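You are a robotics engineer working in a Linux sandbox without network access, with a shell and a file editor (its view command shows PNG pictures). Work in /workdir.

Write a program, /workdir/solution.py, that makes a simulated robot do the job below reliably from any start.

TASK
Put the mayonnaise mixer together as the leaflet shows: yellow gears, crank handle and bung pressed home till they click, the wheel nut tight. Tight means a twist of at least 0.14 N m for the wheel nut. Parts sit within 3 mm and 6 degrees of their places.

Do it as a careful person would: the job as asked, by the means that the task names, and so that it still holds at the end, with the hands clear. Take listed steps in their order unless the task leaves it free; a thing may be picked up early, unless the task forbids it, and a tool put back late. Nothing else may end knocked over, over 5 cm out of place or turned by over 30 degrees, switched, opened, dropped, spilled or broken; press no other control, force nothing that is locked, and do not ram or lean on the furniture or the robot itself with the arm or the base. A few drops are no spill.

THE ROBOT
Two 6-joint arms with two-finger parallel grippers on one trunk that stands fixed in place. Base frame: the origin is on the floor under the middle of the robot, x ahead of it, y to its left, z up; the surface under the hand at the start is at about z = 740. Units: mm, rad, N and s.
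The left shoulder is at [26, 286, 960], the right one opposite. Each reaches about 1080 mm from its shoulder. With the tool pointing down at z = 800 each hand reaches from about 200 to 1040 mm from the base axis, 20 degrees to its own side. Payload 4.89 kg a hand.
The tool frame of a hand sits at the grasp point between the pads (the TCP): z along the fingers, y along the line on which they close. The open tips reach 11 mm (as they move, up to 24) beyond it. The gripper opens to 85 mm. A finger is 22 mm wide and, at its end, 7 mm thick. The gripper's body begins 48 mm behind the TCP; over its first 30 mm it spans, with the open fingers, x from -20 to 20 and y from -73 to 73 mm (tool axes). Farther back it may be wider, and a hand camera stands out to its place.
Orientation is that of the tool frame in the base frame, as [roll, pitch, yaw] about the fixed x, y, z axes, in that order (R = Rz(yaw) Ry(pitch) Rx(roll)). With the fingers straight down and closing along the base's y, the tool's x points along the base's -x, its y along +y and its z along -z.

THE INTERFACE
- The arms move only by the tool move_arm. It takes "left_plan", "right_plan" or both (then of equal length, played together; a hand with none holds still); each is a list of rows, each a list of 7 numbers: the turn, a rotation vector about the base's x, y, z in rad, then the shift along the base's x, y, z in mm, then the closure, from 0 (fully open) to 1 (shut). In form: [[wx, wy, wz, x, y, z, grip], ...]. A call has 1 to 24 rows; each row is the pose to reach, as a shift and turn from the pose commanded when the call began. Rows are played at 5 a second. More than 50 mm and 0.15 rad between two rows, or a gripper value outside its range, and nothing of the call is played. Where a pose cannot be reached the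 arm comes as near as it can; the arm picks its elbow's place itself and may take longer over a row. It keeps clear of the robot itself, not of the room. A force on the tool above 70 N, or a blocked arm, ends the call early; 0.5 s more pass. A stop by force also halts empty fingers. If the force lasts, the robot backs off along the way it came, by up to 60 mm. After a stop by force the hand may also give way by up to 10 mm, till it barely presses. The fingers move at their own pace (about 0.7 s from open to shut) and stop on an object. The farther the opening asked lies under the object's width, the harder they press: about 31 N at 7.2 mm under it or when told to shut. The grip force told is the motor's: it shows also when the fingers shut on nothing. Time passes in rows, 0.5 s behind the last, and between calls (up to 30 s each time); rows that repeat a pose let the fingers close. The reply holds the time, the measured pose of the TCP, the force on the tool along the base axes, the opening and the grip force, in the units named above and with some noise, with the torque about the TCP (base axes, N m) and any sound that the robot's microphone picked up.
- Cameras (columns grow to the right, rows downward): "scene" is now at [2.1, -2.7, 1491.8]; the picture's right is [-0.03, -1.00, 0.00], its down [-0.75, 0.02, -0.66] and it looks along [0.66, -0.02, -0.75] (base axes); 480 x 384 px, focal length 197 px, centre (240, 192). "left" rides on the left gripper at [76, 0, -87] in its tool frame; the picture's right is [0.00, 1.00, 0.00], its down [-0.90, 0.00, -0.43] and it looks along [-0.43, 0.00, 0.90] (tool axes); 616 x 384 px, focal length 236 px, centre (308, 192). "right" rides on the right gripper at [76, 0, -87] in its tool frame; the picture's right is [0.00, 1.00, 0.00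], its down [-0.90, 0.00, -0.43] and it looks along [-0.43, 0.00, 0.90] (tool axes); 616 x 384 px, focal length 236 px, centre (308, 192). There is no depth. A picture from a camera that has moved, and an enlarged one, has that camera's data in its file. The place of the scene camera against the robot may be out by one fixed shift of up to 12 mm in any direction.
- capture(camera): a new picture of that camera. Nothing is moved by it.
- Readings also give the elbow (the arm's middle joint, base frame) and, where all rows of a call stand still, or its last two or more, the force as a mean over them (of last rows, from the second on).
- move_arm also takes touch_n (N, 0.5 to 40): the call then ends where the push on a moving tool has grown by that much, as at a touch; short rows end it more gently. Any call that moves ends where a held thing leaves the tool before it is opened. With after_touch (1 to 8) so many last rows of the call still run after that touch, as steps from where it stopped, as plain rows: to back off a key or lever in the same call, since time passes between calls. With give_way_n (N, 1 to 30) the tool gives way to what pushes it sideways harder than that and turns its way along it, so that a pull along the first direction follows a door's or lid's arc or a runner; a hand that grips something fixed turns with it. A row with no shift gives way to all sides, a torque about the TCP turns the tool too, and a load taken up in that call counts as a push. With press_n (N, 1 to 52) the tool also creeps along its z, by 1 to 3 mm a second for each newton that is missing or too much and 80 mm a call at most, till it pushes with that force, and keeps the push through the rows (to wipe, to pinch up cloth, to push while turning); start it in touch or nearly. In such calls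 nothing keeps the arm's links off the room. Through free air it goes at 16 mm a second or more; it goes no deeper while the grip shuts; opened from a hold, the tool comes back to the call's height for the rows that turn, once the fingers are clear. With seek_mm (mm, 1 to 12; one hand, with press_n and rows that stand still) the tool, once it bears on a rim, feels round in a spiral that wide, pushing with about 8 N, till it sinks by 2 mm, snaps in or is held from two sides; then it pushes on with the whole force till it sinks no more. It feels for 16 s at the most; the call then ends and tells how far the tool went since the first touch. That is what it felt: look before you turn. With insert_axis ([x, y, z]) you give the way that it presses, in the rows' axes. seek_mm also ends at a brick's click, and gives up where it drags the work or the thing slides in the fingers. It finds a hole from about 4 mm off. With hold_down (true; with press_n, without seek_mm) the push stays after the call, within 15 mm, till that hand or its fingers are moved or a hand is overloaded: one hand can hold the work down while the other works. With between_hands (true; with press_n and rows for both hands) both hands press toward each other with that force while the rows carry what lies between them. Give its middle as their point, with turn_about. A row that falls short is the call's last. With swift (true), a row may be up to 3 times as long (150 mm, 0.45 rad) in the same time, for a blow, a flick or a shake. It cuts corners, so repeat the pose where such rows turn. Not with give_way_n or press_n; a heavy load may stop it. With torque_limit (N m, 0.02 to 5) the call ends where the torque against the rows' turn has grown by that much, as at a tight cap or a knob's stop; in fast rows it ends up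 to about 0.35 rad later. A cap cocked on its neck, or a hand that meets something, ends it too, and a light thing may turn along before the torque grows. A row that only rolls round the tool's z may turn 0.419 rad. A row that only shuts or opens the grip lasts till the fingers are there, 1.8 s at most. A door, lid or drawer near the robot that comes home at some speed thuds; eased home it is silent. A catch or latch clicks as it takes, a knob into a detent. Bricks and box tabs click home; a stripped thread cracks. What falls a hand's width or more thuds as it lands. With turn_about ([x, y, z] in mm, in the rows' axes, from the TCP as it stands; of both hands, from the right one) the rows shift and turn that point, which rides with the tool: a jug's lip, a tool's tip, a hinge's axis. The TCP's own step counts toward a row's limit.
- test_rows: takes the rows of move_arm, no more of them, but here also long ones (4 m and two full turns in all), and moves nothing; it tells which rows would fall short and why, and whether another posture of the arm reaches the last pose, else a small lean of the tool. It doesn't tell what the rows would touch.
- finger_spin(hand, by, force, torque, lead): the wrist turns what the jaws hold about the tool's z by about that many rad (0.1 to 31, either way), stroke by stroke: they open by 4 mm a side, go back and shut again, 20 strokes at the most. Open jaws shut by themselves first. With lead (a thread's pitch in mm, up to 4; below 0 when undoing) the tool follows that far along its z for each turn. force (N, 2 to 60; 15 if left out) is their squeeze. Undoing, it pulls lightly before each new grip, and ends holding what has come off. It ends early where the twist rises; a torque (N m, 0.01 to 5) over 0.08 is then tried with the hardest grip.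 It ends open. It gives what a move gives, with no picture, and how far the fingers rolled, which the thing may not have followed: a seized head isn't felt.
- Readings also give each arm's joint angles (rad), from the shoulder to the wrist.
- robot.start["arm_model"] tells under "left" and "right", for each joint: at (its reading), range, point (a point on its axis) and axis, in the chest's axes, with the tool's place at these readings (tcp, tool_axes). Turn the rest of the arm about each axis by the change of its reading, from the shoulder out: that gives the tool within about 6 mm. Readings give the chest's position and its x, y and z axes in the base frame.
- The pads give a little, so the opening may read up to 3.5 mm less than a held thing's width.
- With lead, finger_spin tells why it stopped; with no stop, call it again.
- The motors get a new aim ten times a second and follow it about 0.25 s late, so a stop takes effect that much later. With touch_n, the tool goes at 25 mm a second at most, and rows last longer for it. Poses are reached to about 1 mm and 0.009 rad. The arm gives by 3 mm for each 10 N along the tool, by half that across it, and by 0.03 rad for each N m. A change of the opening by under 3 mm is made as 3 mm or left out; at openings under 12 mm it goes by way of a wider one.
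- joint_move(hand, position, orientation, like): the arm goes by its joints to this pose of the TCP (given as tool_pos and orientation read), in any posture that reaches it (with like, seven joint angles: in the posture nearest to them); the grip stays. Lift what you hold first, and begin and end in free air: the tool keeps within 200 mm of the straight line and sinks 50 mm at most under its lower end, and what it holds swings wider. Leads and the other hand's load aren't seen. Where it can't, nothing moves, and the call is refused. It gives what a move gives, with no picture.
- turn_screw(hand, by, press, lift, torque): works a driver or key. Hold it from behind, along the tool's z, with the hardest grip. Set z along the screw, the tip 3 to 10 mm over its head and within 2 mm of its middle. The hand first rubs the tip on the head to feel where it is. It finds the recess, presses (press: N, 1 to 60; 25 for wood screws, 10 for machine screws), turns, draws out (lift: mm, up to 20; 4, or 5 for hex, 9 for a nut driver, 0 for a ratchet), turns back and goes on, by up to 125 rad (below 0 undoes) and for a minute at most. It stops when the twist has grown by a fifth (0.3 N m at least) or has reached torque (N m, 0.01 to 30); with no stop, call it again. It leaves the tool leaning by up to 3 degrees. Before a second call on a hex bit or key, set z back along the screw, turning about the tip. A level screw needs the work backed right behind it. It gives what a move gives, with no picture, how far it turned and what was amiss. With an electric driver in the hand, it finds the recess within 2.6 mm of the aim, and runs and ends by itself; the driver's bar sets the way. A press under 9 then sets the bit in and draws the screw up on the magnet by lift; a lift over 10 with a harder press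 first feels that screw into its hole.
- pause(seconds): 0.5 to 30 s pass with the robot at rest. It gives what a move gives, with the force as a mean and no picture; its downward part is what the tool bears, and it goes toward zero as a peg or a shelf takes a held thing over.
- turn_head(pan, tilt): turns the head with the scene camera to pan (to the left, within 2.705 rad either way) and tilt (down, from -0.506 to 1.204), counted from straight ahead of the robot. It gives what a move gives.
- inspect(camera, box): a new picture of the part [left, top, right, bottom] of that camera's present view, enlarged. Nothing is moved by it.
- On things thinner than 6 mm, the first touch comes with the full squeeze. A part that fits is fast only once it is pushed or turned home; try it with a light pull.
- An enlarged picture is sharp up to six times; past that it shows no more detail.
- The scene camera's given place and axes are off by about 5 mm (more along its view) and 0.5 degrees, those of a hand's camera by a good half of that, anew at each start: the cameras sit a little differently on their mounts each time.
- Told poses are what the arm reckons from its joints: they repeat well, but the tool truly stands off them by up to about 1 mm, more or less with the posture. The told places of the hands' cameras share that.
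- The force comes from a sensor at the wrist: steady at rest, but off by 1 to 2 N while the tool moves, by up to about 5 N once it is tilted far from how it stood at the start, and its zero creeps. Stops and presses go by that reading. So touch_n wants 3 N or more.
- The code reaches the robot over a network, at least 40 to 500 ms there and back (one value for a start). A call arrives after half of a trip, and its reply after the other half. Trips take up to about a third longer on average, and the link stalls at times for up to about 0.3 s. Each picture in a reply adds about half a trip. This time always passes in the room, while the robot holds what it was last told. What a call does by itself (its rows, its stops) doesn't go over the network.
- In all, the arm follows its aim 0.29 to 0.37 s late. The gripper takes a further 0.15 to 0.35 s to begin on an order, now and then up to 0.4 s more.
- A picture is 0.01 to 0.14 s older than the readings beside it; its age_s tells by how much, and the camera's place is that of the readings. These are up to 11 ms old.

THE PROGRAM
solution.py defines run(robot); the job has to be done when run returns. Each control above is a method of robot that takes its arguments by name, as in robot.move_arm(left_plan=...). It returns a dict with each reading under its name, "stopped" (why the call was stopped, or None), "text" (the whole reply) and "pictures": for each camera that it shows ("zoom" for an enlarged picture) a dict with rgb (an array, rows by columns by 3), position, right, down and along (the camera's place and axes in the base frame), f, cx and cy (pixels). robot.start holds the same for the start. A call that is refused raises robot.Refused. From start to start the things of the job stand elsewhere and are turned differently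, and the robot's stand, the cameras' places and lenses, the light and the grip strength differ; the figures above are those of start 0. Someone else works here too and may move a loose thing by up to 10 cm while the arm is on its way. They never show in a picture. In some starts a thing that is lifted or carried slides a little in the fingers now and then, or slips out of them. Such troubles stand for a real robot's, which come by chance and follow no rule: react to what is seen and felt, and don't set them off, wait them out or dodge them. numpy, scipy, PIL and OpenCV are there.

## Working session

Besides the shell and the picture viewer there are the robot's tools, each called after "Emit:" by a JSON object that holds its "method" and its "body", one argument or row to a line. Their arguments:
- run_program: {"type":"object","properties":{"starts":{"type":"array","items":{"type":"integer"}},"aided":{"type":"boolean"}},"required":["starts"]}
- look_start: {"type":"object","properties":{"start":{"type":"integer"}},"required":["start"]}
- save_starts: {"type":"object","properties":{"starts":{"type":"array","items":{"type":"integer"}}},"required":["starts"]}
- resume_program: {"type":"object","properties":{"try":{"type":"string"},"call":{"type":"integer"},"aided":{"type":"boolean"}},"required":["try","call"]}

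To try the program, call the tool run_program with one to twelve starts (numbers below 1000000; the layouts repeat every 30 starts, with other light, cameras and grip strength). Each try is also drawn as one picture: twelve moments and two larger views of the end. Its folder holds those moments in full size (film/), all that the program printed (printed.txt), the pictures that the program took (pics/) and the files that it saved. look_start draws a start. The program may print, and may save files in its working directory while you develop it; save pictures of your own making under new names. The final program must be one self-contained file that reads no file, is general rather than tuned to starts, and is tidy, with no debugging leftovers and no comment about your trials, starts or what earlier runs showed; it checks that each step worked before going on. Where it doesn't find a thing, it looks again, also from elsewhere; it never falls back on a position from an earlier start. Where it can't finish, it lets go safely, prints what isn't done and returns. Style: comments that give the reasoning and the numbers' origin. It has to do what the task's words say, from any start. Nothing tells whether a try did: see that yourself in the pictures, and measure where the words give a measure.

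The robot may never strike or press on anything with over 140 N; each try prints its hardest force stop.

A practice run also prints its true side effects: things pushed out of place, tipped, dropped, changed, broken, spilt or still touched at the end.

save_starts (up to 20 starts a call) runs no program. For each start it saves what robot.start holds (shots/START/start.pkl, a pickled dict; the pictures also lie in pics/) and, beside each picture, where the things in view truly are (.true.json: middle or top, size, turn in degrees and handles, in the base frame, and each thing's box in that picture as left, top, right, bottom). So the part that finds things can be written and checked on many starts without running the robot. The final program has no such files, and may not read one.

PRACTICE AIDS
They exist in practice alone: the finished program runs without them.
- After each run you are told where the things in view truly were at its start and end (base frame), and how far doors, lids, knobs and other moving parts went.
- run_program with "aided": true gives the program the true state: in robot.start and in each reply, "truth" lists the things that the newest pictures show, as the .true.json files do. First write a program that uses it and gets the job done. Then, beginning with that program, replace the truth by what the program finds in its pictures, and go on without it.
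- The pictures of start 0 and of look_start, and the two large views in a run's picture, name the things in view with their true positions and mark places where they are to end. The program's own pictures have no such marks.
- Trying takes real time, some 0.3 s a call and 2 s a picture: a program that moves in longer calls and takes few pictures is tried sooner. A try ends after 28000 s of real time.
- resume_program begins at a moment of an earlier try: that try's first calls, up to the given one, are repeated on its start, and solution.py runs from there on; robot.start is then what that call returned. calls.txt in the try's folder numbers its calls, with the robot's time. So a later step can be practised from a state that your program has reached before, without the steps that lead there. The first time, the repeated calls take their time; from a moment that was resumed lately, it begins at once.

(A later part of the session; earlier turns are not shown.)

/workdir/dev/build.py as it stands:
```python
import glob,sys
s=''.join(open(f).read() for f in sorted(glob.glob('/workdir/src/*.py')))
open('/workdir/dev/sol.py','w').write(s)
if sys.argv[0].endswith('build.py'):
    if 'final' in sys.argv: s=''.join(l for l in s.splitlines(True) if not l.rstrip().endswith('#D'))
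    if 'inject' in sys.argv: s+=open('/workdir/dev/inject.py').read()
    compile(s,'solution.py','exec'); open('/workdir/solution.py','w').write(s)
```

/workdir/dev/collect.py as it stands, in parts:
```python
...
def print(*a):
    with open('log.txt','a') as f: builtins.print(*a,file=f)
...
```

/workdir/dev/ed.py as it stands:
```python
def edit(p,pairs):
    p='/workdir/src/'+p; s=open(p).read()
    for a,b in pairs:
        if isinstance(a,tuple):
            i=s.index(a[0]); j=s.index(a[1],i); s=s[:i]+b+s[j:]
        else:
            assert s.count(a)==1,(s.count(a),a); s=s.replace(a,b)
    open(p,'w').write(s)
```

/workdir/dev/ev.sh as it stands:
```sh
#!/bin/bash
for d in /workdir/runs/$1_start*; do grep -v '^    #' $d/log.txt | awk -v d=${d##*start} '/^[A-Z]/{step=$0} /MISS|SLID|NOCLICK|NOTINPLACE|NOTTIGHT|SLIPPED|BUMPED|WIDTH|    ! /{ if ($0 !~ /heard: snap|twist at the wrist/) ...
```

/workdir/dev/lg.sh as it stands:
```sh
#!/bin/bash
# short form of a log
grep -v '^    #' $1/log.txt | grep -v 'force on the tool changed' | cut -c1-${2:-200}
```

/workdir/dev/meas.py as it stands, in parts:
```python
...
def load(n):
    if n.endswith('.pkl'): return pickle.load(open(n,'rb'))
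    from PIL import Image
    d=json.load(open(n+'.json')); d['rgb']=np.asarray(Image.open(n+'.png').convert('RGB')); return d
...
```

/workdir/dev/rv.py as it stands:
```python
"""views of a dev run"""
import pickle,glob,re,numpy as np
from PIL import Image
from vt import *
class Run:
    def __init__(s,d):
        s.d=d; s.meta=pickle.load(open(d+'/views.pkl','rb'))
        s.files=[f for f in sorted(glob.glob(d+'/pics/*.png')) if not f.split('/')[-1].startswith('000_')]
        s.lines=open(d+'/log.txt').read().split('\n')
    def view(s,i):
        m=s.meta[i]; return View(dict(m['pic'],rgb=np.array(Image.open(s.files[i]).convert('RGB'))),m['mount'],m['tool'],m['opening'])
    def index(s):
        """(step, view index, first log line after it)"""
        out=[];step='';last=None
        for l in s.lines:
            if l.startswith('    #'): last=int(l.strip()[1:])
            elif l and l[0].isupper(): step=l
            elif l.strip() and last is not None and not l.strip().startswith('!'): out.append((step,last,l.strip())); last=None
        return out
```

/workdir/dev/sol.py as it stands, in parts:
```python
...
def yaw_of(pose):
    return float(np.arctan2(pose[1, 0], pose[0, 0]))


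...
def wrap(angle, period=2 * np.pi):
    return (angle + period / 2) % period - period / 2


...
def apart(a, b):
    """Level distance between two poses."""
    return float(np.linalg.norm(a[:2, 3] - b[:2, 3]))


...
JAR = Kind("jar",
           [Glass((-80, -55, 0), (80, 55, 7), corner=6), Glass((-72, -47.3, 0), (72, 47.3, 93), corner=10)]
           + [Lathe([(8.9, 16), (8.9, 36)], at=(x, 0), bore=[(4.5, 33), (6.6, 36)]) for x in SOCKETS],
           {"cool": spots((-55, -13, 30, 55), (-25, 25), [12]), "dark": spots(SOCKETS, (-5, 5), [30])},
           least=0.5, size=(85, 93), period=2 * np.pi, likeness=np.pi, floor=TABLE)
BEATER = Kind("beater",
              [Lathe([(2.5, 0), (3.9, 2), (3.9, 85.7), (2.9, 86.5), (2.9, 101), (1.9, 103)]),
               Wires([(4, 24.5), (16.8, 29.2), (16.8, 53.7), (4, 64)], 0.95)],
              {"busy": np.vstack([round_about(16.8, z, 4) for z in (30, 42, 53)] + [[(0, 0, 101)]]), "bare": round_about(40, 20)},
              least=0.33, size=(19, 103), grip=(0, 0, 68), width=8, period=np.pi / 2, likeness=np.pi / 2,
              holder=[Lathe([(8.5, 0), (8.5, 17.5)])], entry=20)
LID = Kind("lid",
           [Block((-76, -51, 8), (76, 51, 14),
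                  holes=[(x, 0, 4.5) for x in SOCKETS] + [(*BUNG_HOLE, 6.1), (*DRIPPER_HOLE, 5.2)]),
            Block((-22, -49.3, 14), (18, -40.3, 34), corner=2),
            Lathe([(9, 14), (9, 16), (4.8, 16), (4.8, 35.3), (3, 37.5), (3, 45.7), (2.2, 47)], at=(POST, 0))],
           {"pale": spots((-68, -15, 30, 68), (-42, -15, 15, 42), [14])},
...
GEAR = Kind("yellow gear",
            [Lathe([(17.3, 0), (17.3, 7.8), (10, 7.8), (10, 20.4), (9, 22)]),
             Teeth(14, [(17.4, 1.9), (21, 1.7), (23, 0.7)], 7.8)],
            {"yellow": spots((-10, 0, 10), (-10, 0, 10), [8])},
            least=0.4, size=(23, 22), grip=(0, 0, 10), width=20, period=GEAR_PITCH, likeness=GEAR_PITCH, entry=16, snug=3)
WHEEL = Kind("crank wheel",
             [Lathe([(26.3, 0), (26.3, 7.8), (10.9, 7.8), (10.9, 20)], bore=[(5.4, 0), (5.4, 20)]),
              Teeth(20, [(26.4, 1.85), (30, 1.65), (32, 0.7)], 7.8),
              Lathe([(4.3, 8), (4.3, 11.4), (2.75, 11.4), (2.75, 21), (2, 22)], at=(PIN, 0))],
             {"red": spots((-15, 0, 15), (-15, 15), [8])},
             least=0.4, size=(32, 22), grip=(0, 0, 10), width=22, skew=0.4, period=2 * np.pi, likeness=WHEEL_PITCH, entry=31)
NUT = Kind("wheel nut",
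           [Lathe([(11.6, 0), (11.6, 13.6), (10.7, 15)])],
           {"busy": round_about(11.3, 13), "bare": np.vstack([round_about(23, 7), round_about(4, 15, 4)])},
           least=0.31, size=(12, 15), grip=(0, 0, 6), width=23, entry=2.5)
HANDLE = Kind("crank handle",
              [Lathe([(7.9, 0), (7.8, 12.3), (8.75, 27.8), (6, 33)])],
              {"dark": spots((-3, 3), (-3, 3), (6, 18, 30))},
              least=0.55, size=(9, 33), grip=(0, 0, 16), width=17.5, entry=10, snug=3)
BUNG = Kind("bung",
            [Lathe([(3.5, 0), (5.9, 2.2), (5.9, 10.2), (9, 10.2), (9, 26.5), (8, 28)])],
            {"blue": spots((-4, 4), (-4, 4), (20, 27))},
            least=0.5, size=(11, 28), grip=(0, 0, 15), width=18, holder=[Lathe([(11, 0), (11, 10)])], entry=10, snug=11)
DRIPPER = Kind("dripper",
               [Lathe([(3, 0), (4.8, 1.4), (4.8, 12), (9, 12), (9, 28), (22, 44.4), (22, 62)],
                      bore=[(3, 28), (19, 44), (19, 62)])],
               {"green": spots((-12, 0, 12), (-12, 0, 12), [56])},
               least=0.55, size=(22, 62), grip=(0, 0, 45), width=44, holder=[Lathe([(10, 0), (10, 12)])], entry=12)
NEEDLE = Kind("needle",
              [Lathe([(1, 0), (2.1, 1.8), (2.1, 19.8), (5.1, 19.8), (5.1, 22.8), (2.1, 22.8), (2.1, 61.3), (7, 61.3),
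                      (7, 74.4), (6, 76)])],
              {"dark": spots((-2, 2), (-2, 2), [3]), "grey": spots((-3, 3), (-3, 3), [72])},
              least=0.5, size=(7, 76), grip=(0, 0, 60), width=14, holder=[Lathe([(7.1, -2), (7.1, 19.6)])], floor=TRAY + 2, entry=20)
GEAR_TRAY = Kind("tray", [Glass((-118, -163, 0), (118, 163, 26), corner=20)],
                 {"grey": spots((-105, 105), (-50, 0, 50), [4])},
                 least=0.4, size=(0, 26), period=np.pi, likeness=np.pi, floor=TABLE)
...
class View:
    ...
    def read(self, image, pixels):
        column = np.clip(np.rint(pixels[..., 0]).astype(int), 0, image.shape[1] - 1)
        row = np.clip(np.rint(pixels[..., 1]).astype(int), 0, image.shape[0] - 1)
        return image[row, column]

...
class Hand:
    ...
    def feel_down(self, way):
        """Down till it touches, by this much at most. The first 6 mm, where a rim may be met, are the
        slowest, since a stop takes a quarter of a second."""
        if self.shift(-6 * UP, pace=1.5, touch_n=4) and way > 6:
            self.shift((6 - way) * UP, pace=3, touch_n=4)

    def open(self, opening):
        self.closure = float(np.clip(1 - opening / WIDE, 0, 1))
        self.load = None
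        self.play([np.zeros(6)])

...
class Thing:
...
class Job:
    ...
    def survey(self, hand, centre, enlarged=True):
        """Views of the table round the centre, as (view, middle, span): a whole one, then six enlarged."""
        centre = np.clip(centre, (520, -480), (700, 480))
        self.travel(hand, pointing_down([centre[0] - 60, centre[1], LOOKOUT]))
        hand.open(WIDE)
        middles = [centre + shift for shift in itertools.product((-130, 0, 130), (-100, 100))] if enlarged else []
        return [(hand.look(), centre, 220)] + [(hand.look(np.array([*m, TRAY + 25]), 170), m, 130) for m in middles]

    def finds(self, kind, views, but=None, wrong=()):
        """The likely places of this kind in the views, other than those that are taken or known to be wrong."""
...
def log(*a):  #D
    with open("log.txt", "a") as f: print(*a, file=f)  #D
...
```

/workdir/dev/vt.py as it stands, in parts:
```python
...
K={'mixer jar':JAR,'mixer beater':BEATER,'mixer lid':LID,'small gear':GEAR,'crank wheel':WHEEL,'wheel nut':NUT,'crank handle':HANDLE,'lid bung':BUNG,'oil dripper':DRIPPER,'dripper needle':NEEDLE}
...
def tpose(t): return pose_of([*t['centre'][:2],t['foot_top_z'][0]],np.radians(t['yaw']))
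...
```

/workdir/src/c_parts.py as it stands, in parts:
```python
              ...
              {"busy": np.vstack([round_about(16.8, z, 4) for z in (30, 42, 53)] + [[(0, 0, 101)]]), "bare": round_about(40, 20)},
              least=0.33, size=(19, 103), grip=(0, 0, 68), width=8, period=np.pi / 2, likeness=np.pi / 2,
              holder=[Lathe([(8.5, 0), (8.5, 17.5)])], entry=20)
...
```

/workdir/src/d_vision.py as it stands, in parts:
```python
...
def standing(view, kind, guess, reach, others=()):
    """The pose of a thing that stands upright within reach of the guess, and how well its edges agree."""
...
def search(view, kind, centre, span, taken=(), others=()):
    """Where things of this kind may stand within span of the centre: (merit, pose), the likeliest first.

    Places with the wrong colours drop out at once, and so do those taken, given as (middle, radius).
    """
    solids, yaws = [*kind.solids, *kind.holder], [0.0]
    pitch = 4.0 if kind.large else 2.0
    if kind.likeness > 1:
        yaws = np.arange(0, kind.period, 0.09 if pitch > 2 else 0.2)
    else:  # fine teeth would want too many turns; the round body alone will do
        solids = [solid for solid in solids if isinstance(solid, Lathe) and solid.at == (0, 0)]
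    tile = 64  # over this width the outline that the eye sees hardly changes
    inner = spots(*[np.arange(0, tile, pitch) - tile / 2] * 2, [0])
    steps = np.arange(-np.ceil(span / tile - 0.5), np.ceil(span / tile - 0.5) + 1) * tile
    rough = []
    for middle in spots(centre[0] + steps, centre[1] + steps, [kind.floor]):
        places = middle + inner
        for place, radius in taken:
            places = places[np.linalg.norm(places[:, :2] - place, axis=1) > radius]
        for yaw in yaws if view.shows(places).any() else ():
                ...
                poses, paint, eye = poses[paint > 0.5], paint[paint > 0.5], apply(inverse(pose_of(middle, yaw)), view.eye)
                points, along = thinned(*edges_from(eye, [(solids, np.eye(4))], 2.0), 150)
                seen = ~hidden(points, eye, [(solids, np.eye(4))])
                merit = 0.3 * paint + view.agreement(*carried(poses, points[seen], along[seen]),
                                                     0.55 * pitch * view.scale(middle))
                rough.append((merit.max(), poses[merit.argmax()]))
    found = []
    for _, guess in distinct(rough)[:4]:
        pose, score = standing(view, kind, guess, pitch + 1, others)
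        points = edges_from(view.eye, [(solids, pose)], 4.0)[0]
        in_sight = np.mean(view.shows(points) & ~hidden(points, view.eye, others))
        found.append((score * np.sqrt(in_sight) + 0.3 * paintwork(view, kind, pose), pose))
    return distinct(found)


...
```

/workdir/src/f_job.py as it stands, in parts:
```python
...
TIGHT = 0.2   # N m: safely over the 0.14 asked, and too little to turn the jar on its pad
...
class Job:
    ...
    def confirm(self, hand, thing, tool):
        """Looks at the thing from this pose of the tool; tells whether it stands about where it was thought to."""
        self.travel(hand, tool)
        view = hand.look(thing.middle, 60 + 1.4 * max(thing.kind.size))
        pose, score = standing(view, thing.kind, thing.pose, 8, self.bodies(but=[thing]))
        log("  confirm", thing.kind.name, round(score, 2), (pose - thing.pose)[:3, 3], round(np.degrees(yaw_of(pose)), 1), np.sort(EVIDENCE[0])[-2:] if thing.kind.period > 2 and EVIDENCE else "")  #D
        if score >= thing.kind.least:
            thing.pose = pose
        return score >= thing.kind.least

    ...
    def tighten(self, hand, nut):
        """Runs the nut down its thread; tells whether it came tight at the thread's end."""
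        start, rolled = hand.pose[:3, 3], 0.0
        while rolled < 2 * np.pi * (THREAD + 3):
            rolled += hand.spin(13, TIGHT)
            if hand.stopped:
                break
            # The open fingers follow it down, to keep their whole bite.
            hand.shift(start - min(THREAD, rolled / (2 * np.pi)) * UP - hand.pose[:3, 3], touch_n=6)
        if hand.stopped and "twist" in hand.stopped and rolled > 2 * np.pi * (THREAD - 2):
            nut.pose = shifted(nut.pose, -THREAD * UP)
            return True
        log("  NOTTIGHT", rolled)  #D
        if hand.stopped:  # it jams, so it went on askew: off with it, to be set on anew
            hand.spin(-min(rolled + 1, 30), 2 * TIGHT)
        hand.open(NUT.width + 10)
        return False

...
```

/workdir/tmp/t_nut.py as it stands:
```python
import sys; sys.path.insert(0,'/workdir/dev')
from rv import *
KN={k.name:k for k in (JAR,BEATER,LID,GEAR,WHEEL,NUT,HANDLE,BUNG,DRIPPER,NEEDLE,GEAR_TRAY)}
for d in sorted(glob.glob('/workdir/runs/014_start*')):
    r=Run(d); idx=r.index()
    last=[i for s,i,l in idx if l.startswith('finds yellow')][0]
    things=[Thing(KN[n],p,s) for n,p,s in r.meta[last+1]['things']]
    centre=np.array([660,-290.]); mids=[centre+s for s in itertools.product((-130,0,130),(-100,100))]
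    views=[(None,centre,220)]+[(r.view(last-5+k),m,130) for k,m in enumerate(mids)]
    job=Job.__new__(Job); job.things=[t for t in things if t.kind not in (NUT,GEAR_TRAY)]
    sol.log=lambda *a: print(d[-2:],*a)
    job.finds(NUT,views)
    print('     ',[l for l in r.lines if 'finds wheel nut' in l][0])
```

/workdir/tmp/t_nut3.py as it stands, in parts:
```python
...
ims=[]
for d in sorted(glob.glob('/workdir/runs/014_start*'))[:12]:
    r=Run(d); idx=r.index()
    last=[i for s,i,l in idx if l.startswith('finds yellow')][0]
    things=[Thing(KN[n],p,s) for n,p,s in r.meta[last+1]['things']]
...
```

View /workdir/tmp/m.png

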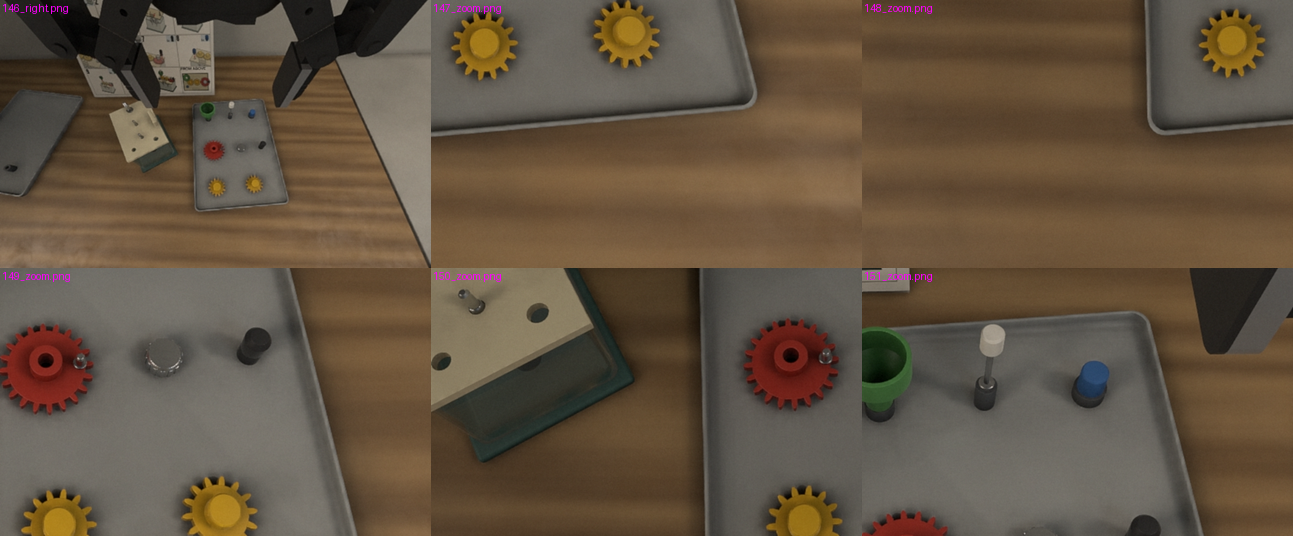

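```bash
cd /workdir && cat > dev/survey.py <<'E'
"""survey margins for every kind over recorded runs: python dev/survey.py GLOB [kinds]"""
import sys; sys.path.insert(0,'/workdir/dev')
from rv import *
import json
from multiprocessing import Pool
KN={k.name:k for k in (JAR,BEATER,LID,GEAR,WHEEL,NUT,HANDLE,BUNG,DRIPPER,NEEDLE,GEAR_TRAY)}
def truth(start):
    out=[]
    for f in glob.glob(f'/workdir/shots/{start%30}/**/*.true.json',recursive=True):
        t=json.load(open(f)); t=t if isinstance(t,list) else t.get('things',t)
        for x in t:
            if x['name'] in K and not any(k is K[x['name']] and apart(p,tpose(x))<3 for k,p in out): out.append((K[x['name']],tpose(x)))
    return out
def one(d):
    cv2.setNumThreads(1)
    r=Run(d); idx=r.index(); T=truth(int(d.split('start')[1])); res={}
    sol.log=lambda *a: None
    first=lambda w:[i for s,i,l in idx if l.startswith('finds '+w)][0]
    def surveyed(last):
        tool=r.meta[last]['tool']; centre=tool[:2,3]+(60,0)
        mids=[centre+s for s in itertools.product((-130,0,130),(-100,100))]
        return [(r.view(last-6),centre,220)]+[(r.view(last-5+k),m,130) for k,m in enumerate(mids)]
    def whole(i): return [(r.view(i),r.meta[i]['tool'][:2,3]+(60,0),220)]
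    job=Job.__new__(Job); job.things=[]
    def do(kind,views):
        trues=[p for k,p in T if k is kind]
        if not want or kind.name.split()[-1] in want:
            least=kind.least; kind.least=-1; t0=time.time(); f=job.finds(kind,views); kind.least=least
            tm=[max([m for m,q in f if apart(p,q)<5],default=0) for p in trues]
            fm=max([m for m,q in f if all(apart(p,q)>=5 for p in trues)],default=0)
            yaw=[round(float(np.degrees(wrap(yaw_of(q)-yaw_of(p),kind.period))),0) for p in trues for m,q in f if apart(p,q)<5 and kind.period>1]
            res[kind.name]=(min(tm),fm,time.time()-t0,yaw)
        job.things+=[Thing(kind,p) for p in trues]
    do(LID,whole(first('lid'))); do(BEATER,surveyed(first('beater'))); do(JAR,whole(first('jar')))
    i=first('yellow'); job.things=[Thing(KN[n],p,s) for n,p,s in r.meta[i]['things']]
    views=surveyed(i)
    for kind in (GEAR,WHEEL,DRIPPER,BUNG,NEEDLE,HANDLE,NUT): do(kind,views)
    return d,res
want=sys.argv[2:]
dirs=[d for d in sorted(glob.glob('/workdir/runs/'+sys.argv[1]+'_start*')) if os.path.exists(d+'/views.pkl') and 'finds yellow' in open(d+'/log.txt').read()]
with Pool(2) as p: out=p.map(one,dirs,1)
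for name in out[0][1]:
    a=np.array([res[name][:3] for d,res in out]); o=np.argsort(a[:,0])[:3]; g=np.argsort(a[:,0]-a[:,1])[:2]
    bad=[(d[-11:],res[name][3]) for d,res in out if any(abs(y)>8 for y in res[name][3])]
    print(f'{name:13s} need {KN[name].least+0.12:.2f} true med {np.median(a[:,0]):.2f} low',[(out[k][0][-11:].replace('_start',':').strip('s/'),round(a[k,0],2)) for k in o],f'false max {a[:,1].max():.2f} gap',[round(a[k,0]-a[k,1],2) for k in g],f't {a[:,2].mean():.1f}',bad[:4],len(bad))
print(len(out),'runs')
E
time python dev/survey.py '01[345]'
```

```text
multiprocessing.pool.RemoteTraceback: 
"""
Traceback (most recent call last):
  File "/workdir/dev/survey.py", line 35, in one
    i=first('yellow'); job.things=[Thing(KN[n],p,s) for n,p,s in r.meta[i]['things']]
                                                                 ~~~~~~~~~^^^^^^^^^^
KeyError: 'things'
"""

The above exception was the direct cause of the following exception:

Traceback (most recent call last):
  File "/workdir/dev/survey.py", line 41, in <module>
    with Pool(2) as p: out=p.map(one,dirs,1)
                           ~~~~~^^^^^^^^^^^^
KeyError: 'things'

real	7m41.714s
user	14m59.099s
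sys	0m1.936s
```

```bash
cd /workdir && for s in 40 43; do echo == $s; dev/lg.sh runs/015_start$s 150 | grep -E '^[A-Z]|INJECT|NOCLICK|press|MISS|touch|spin|NOTT|result|!|confirm wheel nut|gripped' | awk '/^FIRST GEAR/{p=1} p' | grep -vE 'gripped|^  result' | cut -c1-130; done
```

```text
== 40
FIRST GEAR
  touch yellow gear 1.1 [-0.2, 0.2, 1.4]
  INJECT weak press
  press 0 0.8 False [-0.8, -0.3, 8.7]
  INJECT weak press
  press 3 0.8 False [-0.6, -0.4, 8.9]
  INJECT weak press
  press 6 0.8 False [-0.9, -0.4, 8.8]
  INJECT weak press
  press 9 0.8 False [-0.9, -0.3, 8.6]
  NOCLICK
    ! right  ['heard: snap'] [632.1  28.8 888.6] 0.0 t 285.6
  top press 28 -0.40000077972933923 True
SECOND GEAR
  touch yellow gear 0.9 [0.2, 0.0, 1.1]
  INJECT weak press
  press 0 0.7 False [-0.6, -0.4, 8.7]
  INJECT weak press
  press 3 0.7 False [-0.3, -0.3, 8.7]
  INJECT weak press
  press 6 0.7 False [-0.4, -0.3, 8.6]
  INJECT weak press
  press 9 0.7 False [-0.2, -0.2, 8.6]
  NOCLICK
    ! right  ['heard: snap'] [612.5  -8.5 888.5] 0.0 t 352.9
  top press 28 -0.4999997712458253 True
CRANK WHEEL
  touch crank wheel 0.3 [0.2, -0.3, 0.3]
WHEEL NUT
  confirm wheel nut 0.45 [-0.32  0.52 -0.  ] -0.0 
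  touch wheel nut -0.0 [0.2, 0.7, 0.2]
  spin [586.6 -53.6 897.5] -0.39 13.003 35.5 [-0.13, 0.04, 0.02]
  spin [586.9 -53.9 895.4] -0.83 13.003 35.3 [-0.03, 0.04, 0.03]
    ! right the twist at the wrist rose to the torque asked for [] [586.9 -53.8 893.9] 35.3 t 594.6
  spin [586.9 -53.8 893.9] 0.86 11.676 35.3 [-0.06, 0.04, 0.04]
CRANK HANDLE
  touch crank handle 0.4 [0.7, -0.2, 1.1]
  INJECT weak press
  press 0 -0.4 False [-1.1, -1.1, 9.5]
  INJECT weak press
  press 3 -0.4 False [1.2, -1.0, 8.6]
  INJECT weak press
  press 6 -0.4 False [-0.1, -1.3, 9.4]
  INJECT weak press
  press 9 -0.4 False [0.1, -1.2, 9.3]
  NOCLICK
    ! right  ['heard: snap'] [576.9 -74.3 909.7] 0.0 t 667.9
  top press 28 -1.300000737213054 True
BUNG
  touch bung 8.5 [1.0, -1.4, 2.1]
  INJECT weak press
  press 0 3.6 False [-0.7, -3.0, 9.7]
  INJECT weak press
  press 3 3.5 False [-0.4, -2.3, 8.6]
  MISS
  touch bung 8.5 [-0.2, 0.2, 0.2]
    ! right  ['heard: snap'] [617.   60.8 867.6] 17.5 t 733.2
  press 0 -1.0 True [-4.1, -5.9, 22.8]
DRIPPER
  touch dripper -0.4 [0.8, 0.7, 1.5]
NEEDLE
  touch needle 0.3 [-0.1, -0.2, 0.3]
== 43
FIRST GEAR
  touch yellow gear 0.6 [-0.2, -0.2, 1.1]
    ! right  ['heard: snap'] [725.9 -50.4 875. ] 20.0 t 288.9
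  press 0 -1.4 True [-2.7, -2.2, 23.7]
SECOND GEAR
  touch yellow gear 0.9 [-0.5, 0.0, 1.0]
    ! right  ['heard: snap'] [761.  -27.2 875.6] 20.0 t 335.6
  press 0 -0.8 True [-2.9, -0.1, 23.7]
CRANK WHEEL
  touch crank wheel 0.6 [-0.9, 0.0, 1.5]
WHEEL NUT
  confirm wheel nut 0.5 [0.76 0.35 0.  ] -0.0 
  touch wheel nut -0.2 [0.2, 0.1, 0.5]
  spin [803.    2.2 896.8] -0.45 13.003 35.1 [-0.07, 0.03, 0.02]
  INJECT nutjam
  NOTTIGHT 13.003
    ! right it has come off its thread and is still held [] [802.4   2.1 904.9] 22.9 t 548.0
  spin [802.4   2.1 904.9] 0.99 -13.998 22.9 [0.0, 0.05, 0.0]
  confirm wheel nut 0.6 [0.35 0.57 0.  ] -0.8 
  touch wheel nut -0.4 [0.4, 0.9, 0.7]
  spin [801.9   2.1 897.4] -0.45 13.003 34.8 [-0.09, 0.06, 0.0]
  spin [803.1   1.7 895.5] -0.88 13.003 34.8 [-0.07, 0.03, 0.0]
    ! right the twist at the wrist rose to the torque asked for [] [802.6   2.5 894.1] 34.8 t 746.8
  spin [802.6   2.5 894.1] 1.05 11.624 34.8 [-0.06, 0.1, 0.0]
CRANK HANDLE
  touch crank handle 0.3 [0.2, 0.5, 1.0]
    ! right  ['heard: snap'] [821.9  15.5 890.6] 17.0 t 794.7
  press 0 -3.1 True [2.4, 1.3, 22.7]
BUNG
  touch bung 4.5 [1.1, 0.9, -0.2]
    ! right  ['heard: snap'] [723.6 -86.8 867.2] 17.8 t 843.7
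  press 0 -0.8 True [-2.7, 0.2, 23.7]
DRIPPER
  touch dripper 11.4 [0.0, 0.1, 0.8]
  MISS
  touch dripper 11.3 [0.3, 0.6, 0.7]
  MISS
  touch dripper 11.6 [0.0, -0.2, 1.2]
  MISS
  touch dripper -0.6 [0.1, 0.1, 0.9]
NEEDLE
  touch needle 0.1 [0.0, 0.4, 1.2]
```

```bash
cd /workdir && sed -i "s/'01\[345\]'//" dev/survey.py && (python dev/survey.py '01[45]' > tmp/survey1.txt 2>&1 &) ; dev/lg.sh runs/015_start43 170 | awk '/^DRIPPER/{p=1} /^NEEDLE/{p=0} p'; for s in 41 44 62; do echo == $s; dev/lg.sh runs/015_start$s 130 | grep -E -A5 'INJECT' | grep -v '^--' | cut -c1-110 | head -42; done
```

```text
DRIPPER
  confirm dripper 0.88 [ 0.55  0.6  -0.  ] -0.0 
  pre 0.88 [ 0.28 -0.03] -0.0 heading 0.34 off [-0.08  0.3   0.55]
  gripped 0.87 43.7 [-0.1  -0.02 66.52] 39.7
  mixer 0.74 [-0.91  0.44] 0.59
  refine lid 0.91 [-0.52 -0.28] -0.1
  grip 0.88 0.87 [-0.19  0.02 -0.01  0.09  0.01 -0.  ] [-0.14 -0.   -0.05  0.11  0.04 -0.  ] 
  mixer 0.55 [-0.26 -0.2 ] -0.02
  aim [0, 0] miss [ 0.44 -0.15] tilt 0.22 heading -0.02
  touch dripper 11.4 [0.0, 0.1, 0.8]
  MISS
  mixer 0.75 [ 0.13 -0.11] -0.02
  refine lid 0.88 [-0.11 -0.04] -0.0
  grip 0.88 0.87 [ 0.09 -0.06 -0.    0.04  0.03  0.  ] [ 0.19 -0.06 -0.06  0.04  0.09  0.  ] 
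  mixer 0.56 [-0.35 -0.1 ] -0.01
  aim [0, 0] miss [ 0.36 -0.97] tilt 0.33 heading -0.02
  touch dripper 11.3 [0.3, 0.6, 0.7]
  MISS
  grip 0.88 0.87 [-0.01  0.01  0.01  0.01  0.05 -0.  ] [ 0.04 -0.01  0.02  0.04  0.11 -0.  ] 
  mixer 0.57 [-0.4  -0.09] -0.02
  aim [1.2, 0] miss [0.34 0.13] tilt 0.13 heading -0.02
  touch dripper 11.6 [0.0, -0.2, 1.2]
  MISS
  grip 0.88 0.87 [-0.18 -0.2  -0.02  0.04 -0.    0.  ] [ 0.01 -0.2  -0.2   0.04  0.07  0.  ] 
  mixer 0.57 [-0.3 -0.1] 0.46
  aim [-1.2, 0] miss [-0.34 -0.43] tilt 0.14 heading -0.02
  touch dripper -0.6 [0.1, 0.1, 0.9]
  mixer 0.66 [0.05 0.02] -0.08
  result dripper 0.94 [ 0.59 -0.02 -0.57] tilt 0.5 yaw 0.0 t 926.6
  refine dripper 0.94 [ 0.85 -0.1 ] 0.0
== 41
  INJECT ('mixer', 'second beater')
  mixer 0.05 [ 6.88 -2.77] 0.14
  mixer 0.17 [-66.07 -77.71] -15.32
  mixer 0.09 [-63.85 -60.17] -18.19
  mixer 0.12 [-81.37  29.73] -8.35
  mixer 0.13 [-58.47  37.64] -22.38
  INJECT ('mixer', 'lid')
  mixer 0.05 [0.75 7.34] 0.66
  mixer 0.07 [-86.82 -86.77] 7.67
  mixer 0.08 [-105.79  -36.74] 2.27
  mixer 0.08 [-72.39  -7.89] 11.47
  mixer 0.07 [-70.49  21.54] -18.88
  INJECT ('mixer', 'crank wheel')
  mixer 0.17 [0.68 8.74] -1.93
  mixer 0.05 [-56.75 -89.47] 0.19
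  mixer 0.04 [-54.15 -38.05] 20.46
  mixer 0.03 [-50.83   2.93] -0.21
  mixer 0.03 [-57.84  48.8 ] -10.06
  INJECT ('mixer', 'dripper')
  mixer 0.06 [-0.23 -8.8 ] -4.72
  mixer 0.02 [-74.94 -71.66] 5.39
  mixer 0.01 [-59.08 -30.35] 1.79
  mixer 0.02 [-52.8   -1.75] -4.06
  mixer 0.02 [-63.03  47.45] -5.85
== 44
  INJECT ('slip', 'beater')
  SLIPPED [548.1  457.83 822.1 ]
  confirm beater 0.51 [0.23 0.36 0.  ] 77.8 
  pre 0.67 [-0.07 -0.14] 79.5 heading -0.3 off [ 0.03 -0.37 -0.19]
  gripped 0.65 8.0 [-0.19 -0.45 91.79] 40.0
  mixer 0.62 [-0.43 -0.03] 0.16
  INJECT ('slip', 'lid')
  SLIPPED [687.72 359.35 821.81]
  confirm lid 0.89 [-1.83  0.95  0.  ] -104.8 [0.21 0.7 ]
  pre 0.89 [ 0.11 -0.2 ] -104.8 heading -1.83 off [ 0.24  0.14 -0.6 ]
  gripped 0.95 8.0 [-1.7  44.05 40.09] 39.6
  mixer 0.45 [0.08 0.17] 0.1
  INJECT ('slip', 'crank wheel')
  SLIPPED [ 592.1  -203.98  822.27]
  confirm crank wheel 0.7 [-0.29  0.47 -0.  ] -85.1 [0.54 0.64]
  pre 0.66 [ 0.3  -0.01] -84.9 heading -1.83 off [ 0.55  0.17 -0.4 ]
  gripped 0.63 21.6 [ 0.55  0.49 33.02] 39.5
  mixer 0.71 [0.44 0.39] -0.17
  INJECT ('slip', 'crank handle')
  SLIPPED [ 610.01 -342.98  821.69]
  confirm crank handle 0.78 [-0.33 -0.26 -0.  ] -0.1 
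  pre 0.83 [-0.18  0.32] -0.1 heading -0.61 off [-0.02  0.84  0.4 ]
  gripped 0.73 17.2 [-0.02  0.74 39.91] 39.9
  mixer 0.63 [-0.43 -0.47] 0.52
  INJECT ('slip', 'bung')
  SLIPPED [ 718.11 -319.12  822.5 ]
  confirm bung 0.83 [-0.23 -0.66 -0.  ] -0.1 
  pre 0.85 [-0.14  0.02] -0.1 heading -0.44 off [-0.05 -0.72 -0.56]
  gripped 0.71 16.8 [ 0.24  0.33 37.9 ] 40.0
  mixer 0.66 [ 0.03 -0.07] -0.29
  INJECT ('slip', 'dripper')
  SLIPPED [ 699.87 -179.65  821.55]
  confirm dripper 0.86 [ 0.15 -0.07 -0.  ] -0.0 
  pre 0.84 [-0.41 -0.01] -0.0 heading -0.35 off [ 0.54 -0.22  0.05]
  gripped 0.85 44.0 [ 0.83  0.4  65.95] 39.1
  mixer 0.72 [-0.13  0.29] 0.21
== 62
  INJECT ('drop', 'yellow gear')
  SLIPPED [ 529.79 -225.06  823.69]
  confirm yellow gear 0.73 [ 0.06 -0.05 -0.  ] 15.8 
  pre 0.62 [0.07 0.01] 15.7 heading 0.02 off [-0.22  0.2   0.06]
  gripped 0.65 20.1 [-0.16 -0.3  33.41] 34.7
  mixer 0.78 [-0.3  -0.38] 0.03
  INJECT ('drop', 'wheel nut')
    ! right  ['heard: thud'] [ 635.3 -304.2  853.2] 59.3 t 409.7
  SLIPPED [ 635.43 -304.18  824.39]
  confirm wheel nut 0.5 [ 0.16 -0.6   0.  ] -0.0 
  pre 0.8 [0.25 0.08] -0.0 heading 0.0 off [-0.04  0.8  -0.52]
  gripped 0.76 23.2 [-0.15 -0.26 28.8 ] 35.2
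```

```bash
cd /workdir && for r in 012 013 014 015; do dev/ev.sh $r | grep -vE 'NOCLICK|SLIPPED|NOTTIGHT|thud|come off' | grep -E 'SLID|confirm|pre ' | awk -v r=$r '{print r, "L" $1%30, $0}' | cut -c1-150; done | sort -k2,2V -s; cat tmp/survey1.txt
```

```text
012 L0 0 WHEEL NUT:  pre 0.23 [-1.16  2.13] heading 0.0 off [ 0.27  2.09 -0.44]
012 L0 0 WHEEL NUT:  confirm wheel nut 0.0 [ 0.12  0.53 -0.  ] 0.0
015 L0 60 WHEEL NUT:  pre 0.15 [0.11 1.48] 0.0 heading 0.0 off [-0.83  1.53  0.27]
015 L0 60 WHEEL NUT:  confirm wheel nut 0.0 [-0.08  0.08  0.  ] 0.0 
012 L1 1 SECOND GEAR:  pre 0.06 [-0.08  0.01] heading 0.02 off [ 0.22  0.17 -0.24]
012 L1 1 SECOND GEAR:  confirm yellow gear 0.0 [3.7  1.19 0.  ] -8.6
013 L1 31 FIRST BEATER:  grip 0.53 0.73 [-0.02  0.6   0.   -0.28 -0.01 -0.09] [-0.16  0.72  3.96 -0.33 -0.69  0.19] SLID
014 L1 31 FIRST BEATER:  grip 0.5 0.73 [ 0.5   0.36 -0.    0.03  0.19 -0.5 ] [ 1.01  0.64  3.25 -0.09 -0.65 -0.07] SLID
014 L1 31 SECOND GEAR:  grip 0.41 0.63 [-0.15 -0.22 -0.   -0.04 -0.01 -0.15] [-0.14 -0.27  0.05  0.04  0.03 -5.48] SLID
014 L1 31 BUNG:  grip 0.14 0.71 [ 0.2  -0.06  0.01 -0.01 -0.02  0.  ] [ 0.85 -0.07  3.27  0.06  0.14  0.  ] SLID
013 L2 2 SECOND GEAR:  grip 0.62 0.72 [-0.27  0.1  -0.01 -0.13  0.09  0.29] [ 0.28  0.06  0.29 -0.14  3.13  0.16] SLID
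012 L3 3 FIRST GEAR:  pre 0.07 [-1.82 -2.91] heading 0.02 off [ 1.88 -2.76  0.17]
012 L3 3 FIRST GEAR:  confirm yellow gear 0.05 [ 6.8  -6.27 -0.  ] 7.4
015 L3 63 SECOND BEATER:  confirm beater 0.32 [-0.59 -0.43  0.  ] -1.7 
014 L5 35 SECOND BEATER:  grip 0.39 0.56 [ 0.2  -0.12 -0.    0.11  0.07 -0.19] [ 0.65 -0.16  3.35  0.28  0.18 -1.73] SLID
014 L5 35 LID:  grip 0.62 0.7 [-0.01 -0.17 -0.08  0.11  0.11 -0.1 ] [-0.63 -1.25  1.91  0.92 -0.18 -0.81] SLID
015 L5 65 LID:  grip 0.25 0.74 [ 0.91  0.34  0.26 -0.31 -0.12  1.33] [-1.01  0.36  7.74 -0.56 -1.97  0.16] SLID
015 L5 65 CRANK WHEEL:  grip 0.2 0.63 [ 0.14  0.21  0.01 -0.23 -0.01  0.57] [-1.06  0.09  3.11 -0.01 -1.23  3.4 ] SLID
015 L5 65 BUNG:  grip 0.05 0.7 [ 0.02 -0.02  0.    0.03 -0.   -0.  ] [ 0.86 -0.24  4.34  0.    0.1   0.  ] SLID
014 L7 37 LID:  grip 0.55 0.72 [ 0.18 -0.71  0.07 -0.07  0.02 -0.1 ] [ 1.12 -0.8   0.25  0.13 -0.1  -0.07] SLID
014 L7 37 WHEEL NUT:  confirm wheel nut 0.05 [-6.7  -4.99 -0.  ] -0.0 
014 L7 37 WHEEL NUT:  confirm wheel nut 0.27 [-7.28 -7.48  0.  ] 0.0 
013 L9 9 LID:  pre 0.08 [-0.99 -1.8 ] -84.1 heading -1.5 off [-3.26 -0.83 -0.21]
013 L9 9 LID:  confirm lid 0.11 [-5.98 -0.08 -0.  ] -78.1 [-0.04  0.04]
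013 L9 9 CRANK WHEEL:  grip 0.27 0.39 [ 0.1  -0.24  0.02 -0.31 -0.02  0.74] [-0.66 -0.45  2.29  0.02  1.05  0.14] SLID
014 L9 39 LID:  grip 0.75 0.95 [-0.12 -0.87  1.36  1.73 -0.07  0.2 ] [-0.25  0.51  5.04 -0.04  1.45 -0.14] SLID
014 L9 39 FIRST GEAR:  pre 0.04 [-1.5   0.23] 8.2 heading -0.0 off [0.96 0.3  0.26]
014 L9 39 FIRST GEAR:  confirm yellow gear 0.0 [ 1.11 -1.69  0.  ] 7.2 
013 L10 10 SECOND BEATER:  grip 0.53 0.61 [ 0.57 -0.77  0.01  0.37  0.03  0.39] [ 0.19 -0.64  0.63  0.11 -0.28  0.57] SLID
015 L10 40 CRANK WHEEL:  grip 0.21 0.64 [ 0.49 -0.17  0.01  0.13  0.02  0.67] [-0.48 -0.28  3.11  0.02 -0.86  3.31] SLID
015 L12 42 SECOND BEATER:  grip 0.33 0.63 [-0.41  0.8  -0.01 -0.43 -0.04 -0.57] [ 0.26  0.75 17.34 -0.23 -1.53 -5.97] SLID
015 L12 42 SECOND BEATER:  grip 0.55 0.68 [ 0.39 -0.57  0.01  0.21  0.09  0.38] [ 1.   -0.64  3.1   0.26  1.75  3.63] SLID
```

```bash
cd /workdir && while pgrep -f dev/survey.py >/dev/null; do sleep 5; done; cat tmp/survey1.txt; for s in 60 63 66; do echo == $s; dev/lg.sh runs/015_start$s 130 | grep -E '^[A-Z]|touch|MISS|BUMP|WIDTH|NOTIN' | tr '\n' ' ' | sed -E 's/\[[^]]*\]//g; s/touch [a-z ]*//g; s/ +/ /g'; echo; done
```

```text
multiprocessing.pool.RemoteTraceback: 
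"""
Traceback (most recent call last):
  File "/workdir/dev/survey.py", line 37, in one
    for kind in (GEAR,WHEEL,DRIPPER,BUNG,NEEDLE,HANDLE,NUT): do(kind,views)
                                                             ~~^^^^^^^^^^^^
  File "/workdir/dev/survey.py", line 32, in do
    res[kind.name]=(min(tm),fm,time.time()-t0,yaw)
                    ~~~^^^^
ValueError: min() iterable argument is empty
"""

The above exception was the direct cause of the following exception:

Traceback (most recent call last):
  File "/workdir/dev/survey.py", line 41, in <module>
    with Pool(2) as p: out=p.map(one,dirs,1)
                           ~~~~~^^^^^^^^^^^^
ValueError: min() iterable argument is empty
== 60
LAYOUT 0 notinplace FIRST BEATER -0.0 0.0 SECOND BEATER -0.4 LID 4.6 5.3 FIRST GEAR 0.7 SECOND GEAR 0.8 CRANK WHEEL 21.3 MISS 0.3 0.1 WHEEL NUT -0.1 CRANK HANDLE -0.1 BUNG 4.4 DRIPPER -0.4 0.1 NEEDLE -0.1 0.0 
== 63
LAYOUT 3 aim FIRST BEATER -0.1 SECOND BEATER 0.1 LID 6.4 FIRST GEAR 15.7 MISS 1.1 SECOND GEAR 1.2 CRANK WHEEL 21.3 MISS 0.7 WHEEL NUT 4.2 MISS 0.3 CRANK HANDLE 7.3 MISS 0.4 BUNG 9.8 DRIPPER 11.5 MISS -0.6 NEEDLE -0.2 
== 66
LAYOUT 6 aimy FIRST BEATER 16.7 SECOND BEATER 17.5 MISS -0.2 LID 5.2 MISS 5.1 FIRST GEAR 15.3 MISS 0.9 SECOND GEAR 15.6 MISS 0.9 CRANK WHEEL 21.2 MISS 0.3 WHEEL NUT 3.9 MISS -0.2 CRANK HANDLE 9.5 MISS 0.2 BUNG 9.4 MISS 4.3 DRIPPER 11.1 MISS -0.9 NEEDLE 20.1 MISS -0.1 
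```

```bash
cd /workdir && python - <<'E'
import sys; sys.path.insert(0,'dev')
from ed import edit
edit('d_vision.py',[(("    solids, yaws = [*kind.solids, *kind.holder], [0.0]","    tile = 64"),
'''    solids = [*kind.solids, *kind.holder]
    pitch, spin = (4.0, 0.09) if kind.large else (2.0, 3.6 / kind.size[0])
    yaws = np.arange(0, kind.period if kind.large else max(kind.likeness, 0.01), spin)
'''),("standing(view, kind, guess, pitch + 1, others)","standing(view, kind, guess, pitch + 3, others)")])
s=open('dev/survey.py').read()
s=s.replace("if not want or kind.name.split()[-1] in want:","if trues and (not want or kind.name.split()[-1] in want):")
s=s.replace("for name in out[0][1]:\n","full=out\nfor name in KN:\n    out=[(d,res) for d,res in full if name in res]\n    if not out: continue\n").replace("print(len(out),'runs')","print(len(full),'runs')").replace("len(bad))","len(bad),len(out))")
open('dev/survey.py','w').write(s)
E
python dev/build.py; time python dev/survey.py '01[45]'
```

```text
jar           need 0.62 true med 1.02 low [('014:32', 0.0), ('015:63', 0.96), ('014:36', 0.97)] false max 0.96 gap [-0.96, 0.11] t 2.9 [] 0 24
beater        need 0.45 true med 0.64 low [('015:63', 0.57), ('015:42', 0.58), ('014:36', 0.61)] false max 0.47 gap [0.09, 0.15] t 5.9 [] 0 24
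lid           need 0.72 true med 1.07 low [('014:11', 0.0), ('014:33', 0.0), ('014:35', 0.0)] false max 1.11 gap [-1.11, -1.1] t 11.7 [] 0 24
yellow gear   need 0.52 true med 0.99 low [('015:65', 0.95), ('015:40', 0.95), ('014:38', 0.96)] false max 0.33 gap [0.67, 0.69] t 1.6 [] 0 24
crank wheel   need 0.52 true med 0.95 low [('014:38', 0.83), ('015:44', 0.9), ('014:11', 0.92)] false max 0.35 gap [0.6, 0.6] t 4.0 [('014_start38', [90.0])] 1 24
wheel nut     need 0.43 true med 0.59 low [('014:12', 0.0), ('014:37', 0.0), ('014:39', 0.0)] false max 0.92 gap [-0.92, -0.58] t 1.2 [] 0 24
crank handle  need 0.67 true med 1.08 low [('015:40', 1.03), ('015:41', 1.06), ('014:12', 1.06)] false max 0.74 gap [0.34, 0.36] t 0.8 [] 0 24
bung          need 0.62 true med 1.13 low [('014:11', 0.0), ('015:41', 0.63), ('015:61', 1.09)] false max 0.32 gap [0.0, 0.63] t 0.3 [] 0 23
dripper       need 0.67 true med 1.15 low [('015:41', 1.09), ('015:63', 1.11), ('014:38', 1.12)] false max 0.35 gap [0.8, 0.87] t 0.5 [] 0 24
needle        need 0.62 true med 1.04 low [('015:66', 0.87), ('014:32', 1.0), ('015:44', 1.01)] false max 0.74 gap [0.28, 0.32] t 1.0 [] 0 24
24 runs
real	6m11.675s
user	11m54.719s
sys	0m1.511s
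```

```bash
cd /workdir && grep -h 'finds bung' runs/014_start11/log.txt runs/015_start41/log.txt; grep -h -E 'finds jar|confirm jar' runs/014_start32/log.txt; grep -h -E 'finds lid|calib left' runs/014_start{11,33,35}/log.txt | cut -c1-150; python - <<'E'
import sys; sys.argv=['x','none']
s=open('/workdir/dev/survey.py').read().split('want=sys.argv')[0]; exec(s)
for st in (12,37,39,32): print(st,[(k.name,p[:2,3]) for k,p in truth(st) if k in (NUT,HANDLE,NEEDLE,JAR)])
E
```

```text
  finds bung []
  finds bung [(0.35, array([636., -46.])), (0.23, array([668., -29.])), (0.22, array([611.,   1.]))]
  finds bung [(1.13, array([ 827., -463.]))]
  finds bung [(0.52, array([ 817., -458.]))]
  finds bung []
  finds bung [(1.11, array([ 826., -464.]))]
  finds jar [(0.96, array([715., -13.])), (0.71, array([694.,  -2.])), (0.53, array([676.,   5.]))]
  confirm jar 0.66 [ 5.01 -2.28 -0.  ] -26.0 [0.08 0.63]
  finds lid [(1.04, array([744., 330.])), (0.66, array([742., 304.])), (0.55, array([581., 368.]))]
calib left [-1.61  3.1  -4.7 ] [-1.14  1.58  0.93] [ 5.51 -1.61] 0.19
  finds lid [(1.09, array([755., 324.])), (0.63, array([754., 299.])), (0.56, array([588., 354.]))]
calib left [ 0.05  3.6  -4.88] [-3.08 -2.16 -1.23] [ 6.25 -0.46] 0.2
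  finds lid [(1.08, array([770., 294.])), (0.57, array([769., 331.]))]
calib left [ 4.71  3.59 -0.15] [-4.53  2.69  0.7 ] [5.47 6.04] 0.25
12 [('jar', array([694.,  20.])), ('needle', array([ 797., -294.])), ('wheel nut', array([ 686., -311.])), ('crank handle', array([ 684., -371.]))]
37 [('jar', array([567.,  58.])), ('needle', array([ 711., -286.])), ('wheel nut', array([ 600., -302.])), ('crank handle', array([ 598., -362.]))]
39 [('jar', array([585.,  46.])), ('needle', array([ 729., -298.])), ('wheel nut', array([ 618., -311.])), ('crank handle', array([ 615., -371.]))]
32 [('jar', array([721., -14.])), ('needle', array([ 746., -283.])), ('wheel nut', array([ 636., -303.])), ('crank handle', array([ 637., -363.]))]
```

```bash
cd /workdir && time python tmp/t_nut.py 2>&1 | grep -v '^    ' | cut -c1-200
```

```text
11   finds wheel nut [(0.54, array([ 718., -409.])), (0.49, array([ 720., -474.])), (0.49, array([ 823., -387.]))]
12   finds wheel nut [(0.56, array([ 687., -305.])), (0.47, array([ 862., -121.])), (0.44, array([ 539., -381.]))]
30   finds wheel nut [(0.58, array([ 648., -360.])), (0.42, array([ 517., -453.])), (0.42, array([ 790., -327.]))]
31   finds wheel nut [(0.57, array([ 696., -363.])), (0.37, array([ 809., -384.])), (0.33, array([ 808., -317.]))]
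32   finds wheel nut [(0.73, array([ 636., -303.])), (0.42, array([ 782., -284.])), (0.37, array([ 890., -231.]))]
33   finds wheel nut [(0.59, array([ 642., -352.])), (0.38, array([ 498., -423.])), (0.34, array([ 787., -347.]))]
34   finds wheel nut [(0.56, array([ 641., -376.])), (0.4, array([ 498., -449.])), (0.38, array([ 786., -364.]))]
35   finds wheel nut [(0.59, array([ 706., -371.])), (0.45, array([ 556., -437.])), (0.36, array([730., -70.]))]
36   finds wheel nut [(0.65, array([ 649., -304.])), (0.49, array([ 579., -361.])), (0.39, array([ 677., -259.]))]
37   finds wheel nut [(0.56, array([ 599., -297.])), (0.45, array([ 737., -287.])), (0.44, array([ 867., -183.]))]
38   finds wheel nut [(0.67, array([ 592., -201.])), (0.39, array([ 715., -137.])), (0.37, array([ 728., -168.]))]
39   finds wheel nut [(0.63, array([ 618., -311.])), (0.37, array([802., -74.])), (0.37, array([ 760., -302.]))]
real	0m17.212s
user	0m17.249s
sys	0m0.160s
```

```bash
cd /workdir && python - <<'E'
import glob,re,collections,numpy as np
C=collections.defaultdict(list);P=collections.defaultdict(list)
for d in sorted(glob.glob('runs/01[345]_start*')):
    step=''
    for l in open(d+'/log.txt'):
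        m=re.match(r'  confirm ([a-z ]+) (-?[\d.]+)',l)
        if m: name=m[1]; C[name].append(float(m[2]))
        m=re.match(r'  pre (-?[\d.]+)',l)
        if m: P[name].append(float(m[1]))
for k in C: print(f'{k:13s} confirm',np.sort(C[k])[:9],'med',np.median(C[k]),' pre',np.sort(P[k])[:5])
E
dev/lg.sh runs/015_start63 150 | awk '/^SECOND BEATER/{p=1} p' | head -8
```

```text
jar           confirm [0.57 0.58 0.58 0.59 0.6  0.6  0.61 0.62 0.62] med 0.64  pre []
beater        confirm [0.32 0.4  0.4  0.41 0.41 0.42 0.42 0.42 0.43] med 0.5  pre [0.52 0.52 0.55 0.56 0.56]
lid           confirm [0.11 0.73 0.77 0.78 0.79 0.79 0.8  0.8  0.81] med 0.87  pre [0.08 0.66 0.68 0.69 0.69]
yellow gear   confirm [0.   0.71 0.71 0.71 0.71 0.72 0.72 0.72 0.72] med 0.74  pre [0.04 0.61 0.61 0.61 0.61]
crank wheel   confirm [0.69 0.7  0.7  0.7  0.7  0.71 0.71 0.71 0.71] med 0.73  pre [0.64 0.64 0.64 0.64 0.64]
wheel nut     confirm [0.   0.05 0.27 0.39 0.39 0.42 0.42 0.42 0.42] med 0.45  pre [0.15 0.59 0.6  0.6  0.64]
crank handle  confirm [0.76 0.78 0.79 0.79 0.79 0.79 0.8  0.8  0.8 ] med 0.82  pre [0.79 0.79 0.8  0.8  0.8 ]
bung          confirm [0.83 0.84 0.84 0.85 0.85 0.85 0.86 0.86 0.86] med 0.88  pre [0.8  0.85 0.85 0.85 0.86]
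dripper       confirm [0.84 0.85 0.85 0.85 0.85 0.85 0.85 0.85 0.86] med 0.88  pre [0.84 0.84 0.85 0.85 0.85]
needle        confirm [0.61 0.62 0.62 0.66 0.67 0.68 0.68 0.68 0.68] med 0.72  pre [0.62 0.71 0.71 0.72 0.72]
SECOND BEATER
  confirm beater 0.32 [-0.59 -0.43  0.  ] -1.7 
  finds beater [(0.81, array([602., 386.])), (0.38, array([596., 370.])), (0.35, array([752., 256.]))]
  confirm beater 0.43 [-0.16  0.81 -0.  ] -1.0 
  pre 0.63 [0.06 0.05] -1.1 heading -0.89 off [-0.33  0.58  0.21]
  gripped 0.64 8.1 [-0.5   0.09 92.09] 43.1
  mixer 0.47 [0.67 0.67] 0.78
  refine jar 0.54 [-0.11 -0.07] -0.2
```

```bash
cd /workdir && python - <<'E'
import sys; sys.path.insert(0,'dev')
from ed import edit
edit('d_vision.py',[("standing(view, kind, guess, pitch + 3, others)","standing(view, kind, guess, pitch + 2, others)")])
edit('c_parts.py',[("least=0.33, size=(19","least=0.3, size=(19")])
edit('f_job.py',[("standing(view, thing.kind, thing.pose, 8,","standing(view, thing.kind, thing.pose, 10,"),
("""            hand.spin(-min(rolled + 1, 30), 2 * TIGHT)
""","""            hand.spin(-min(rolled + 1, 30), 2 * TIGHT)
            hand.feel_down(6)
""")])
s=open('dev/inject.py').read()
import re
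s=re.sub(r'PLAN = .*','PLAN = {1: "torque", 7: "torque"}',s)
open('dev/inject.py','w').write(s)
E
python dev/build.py inject
```

```text
(no output)
```

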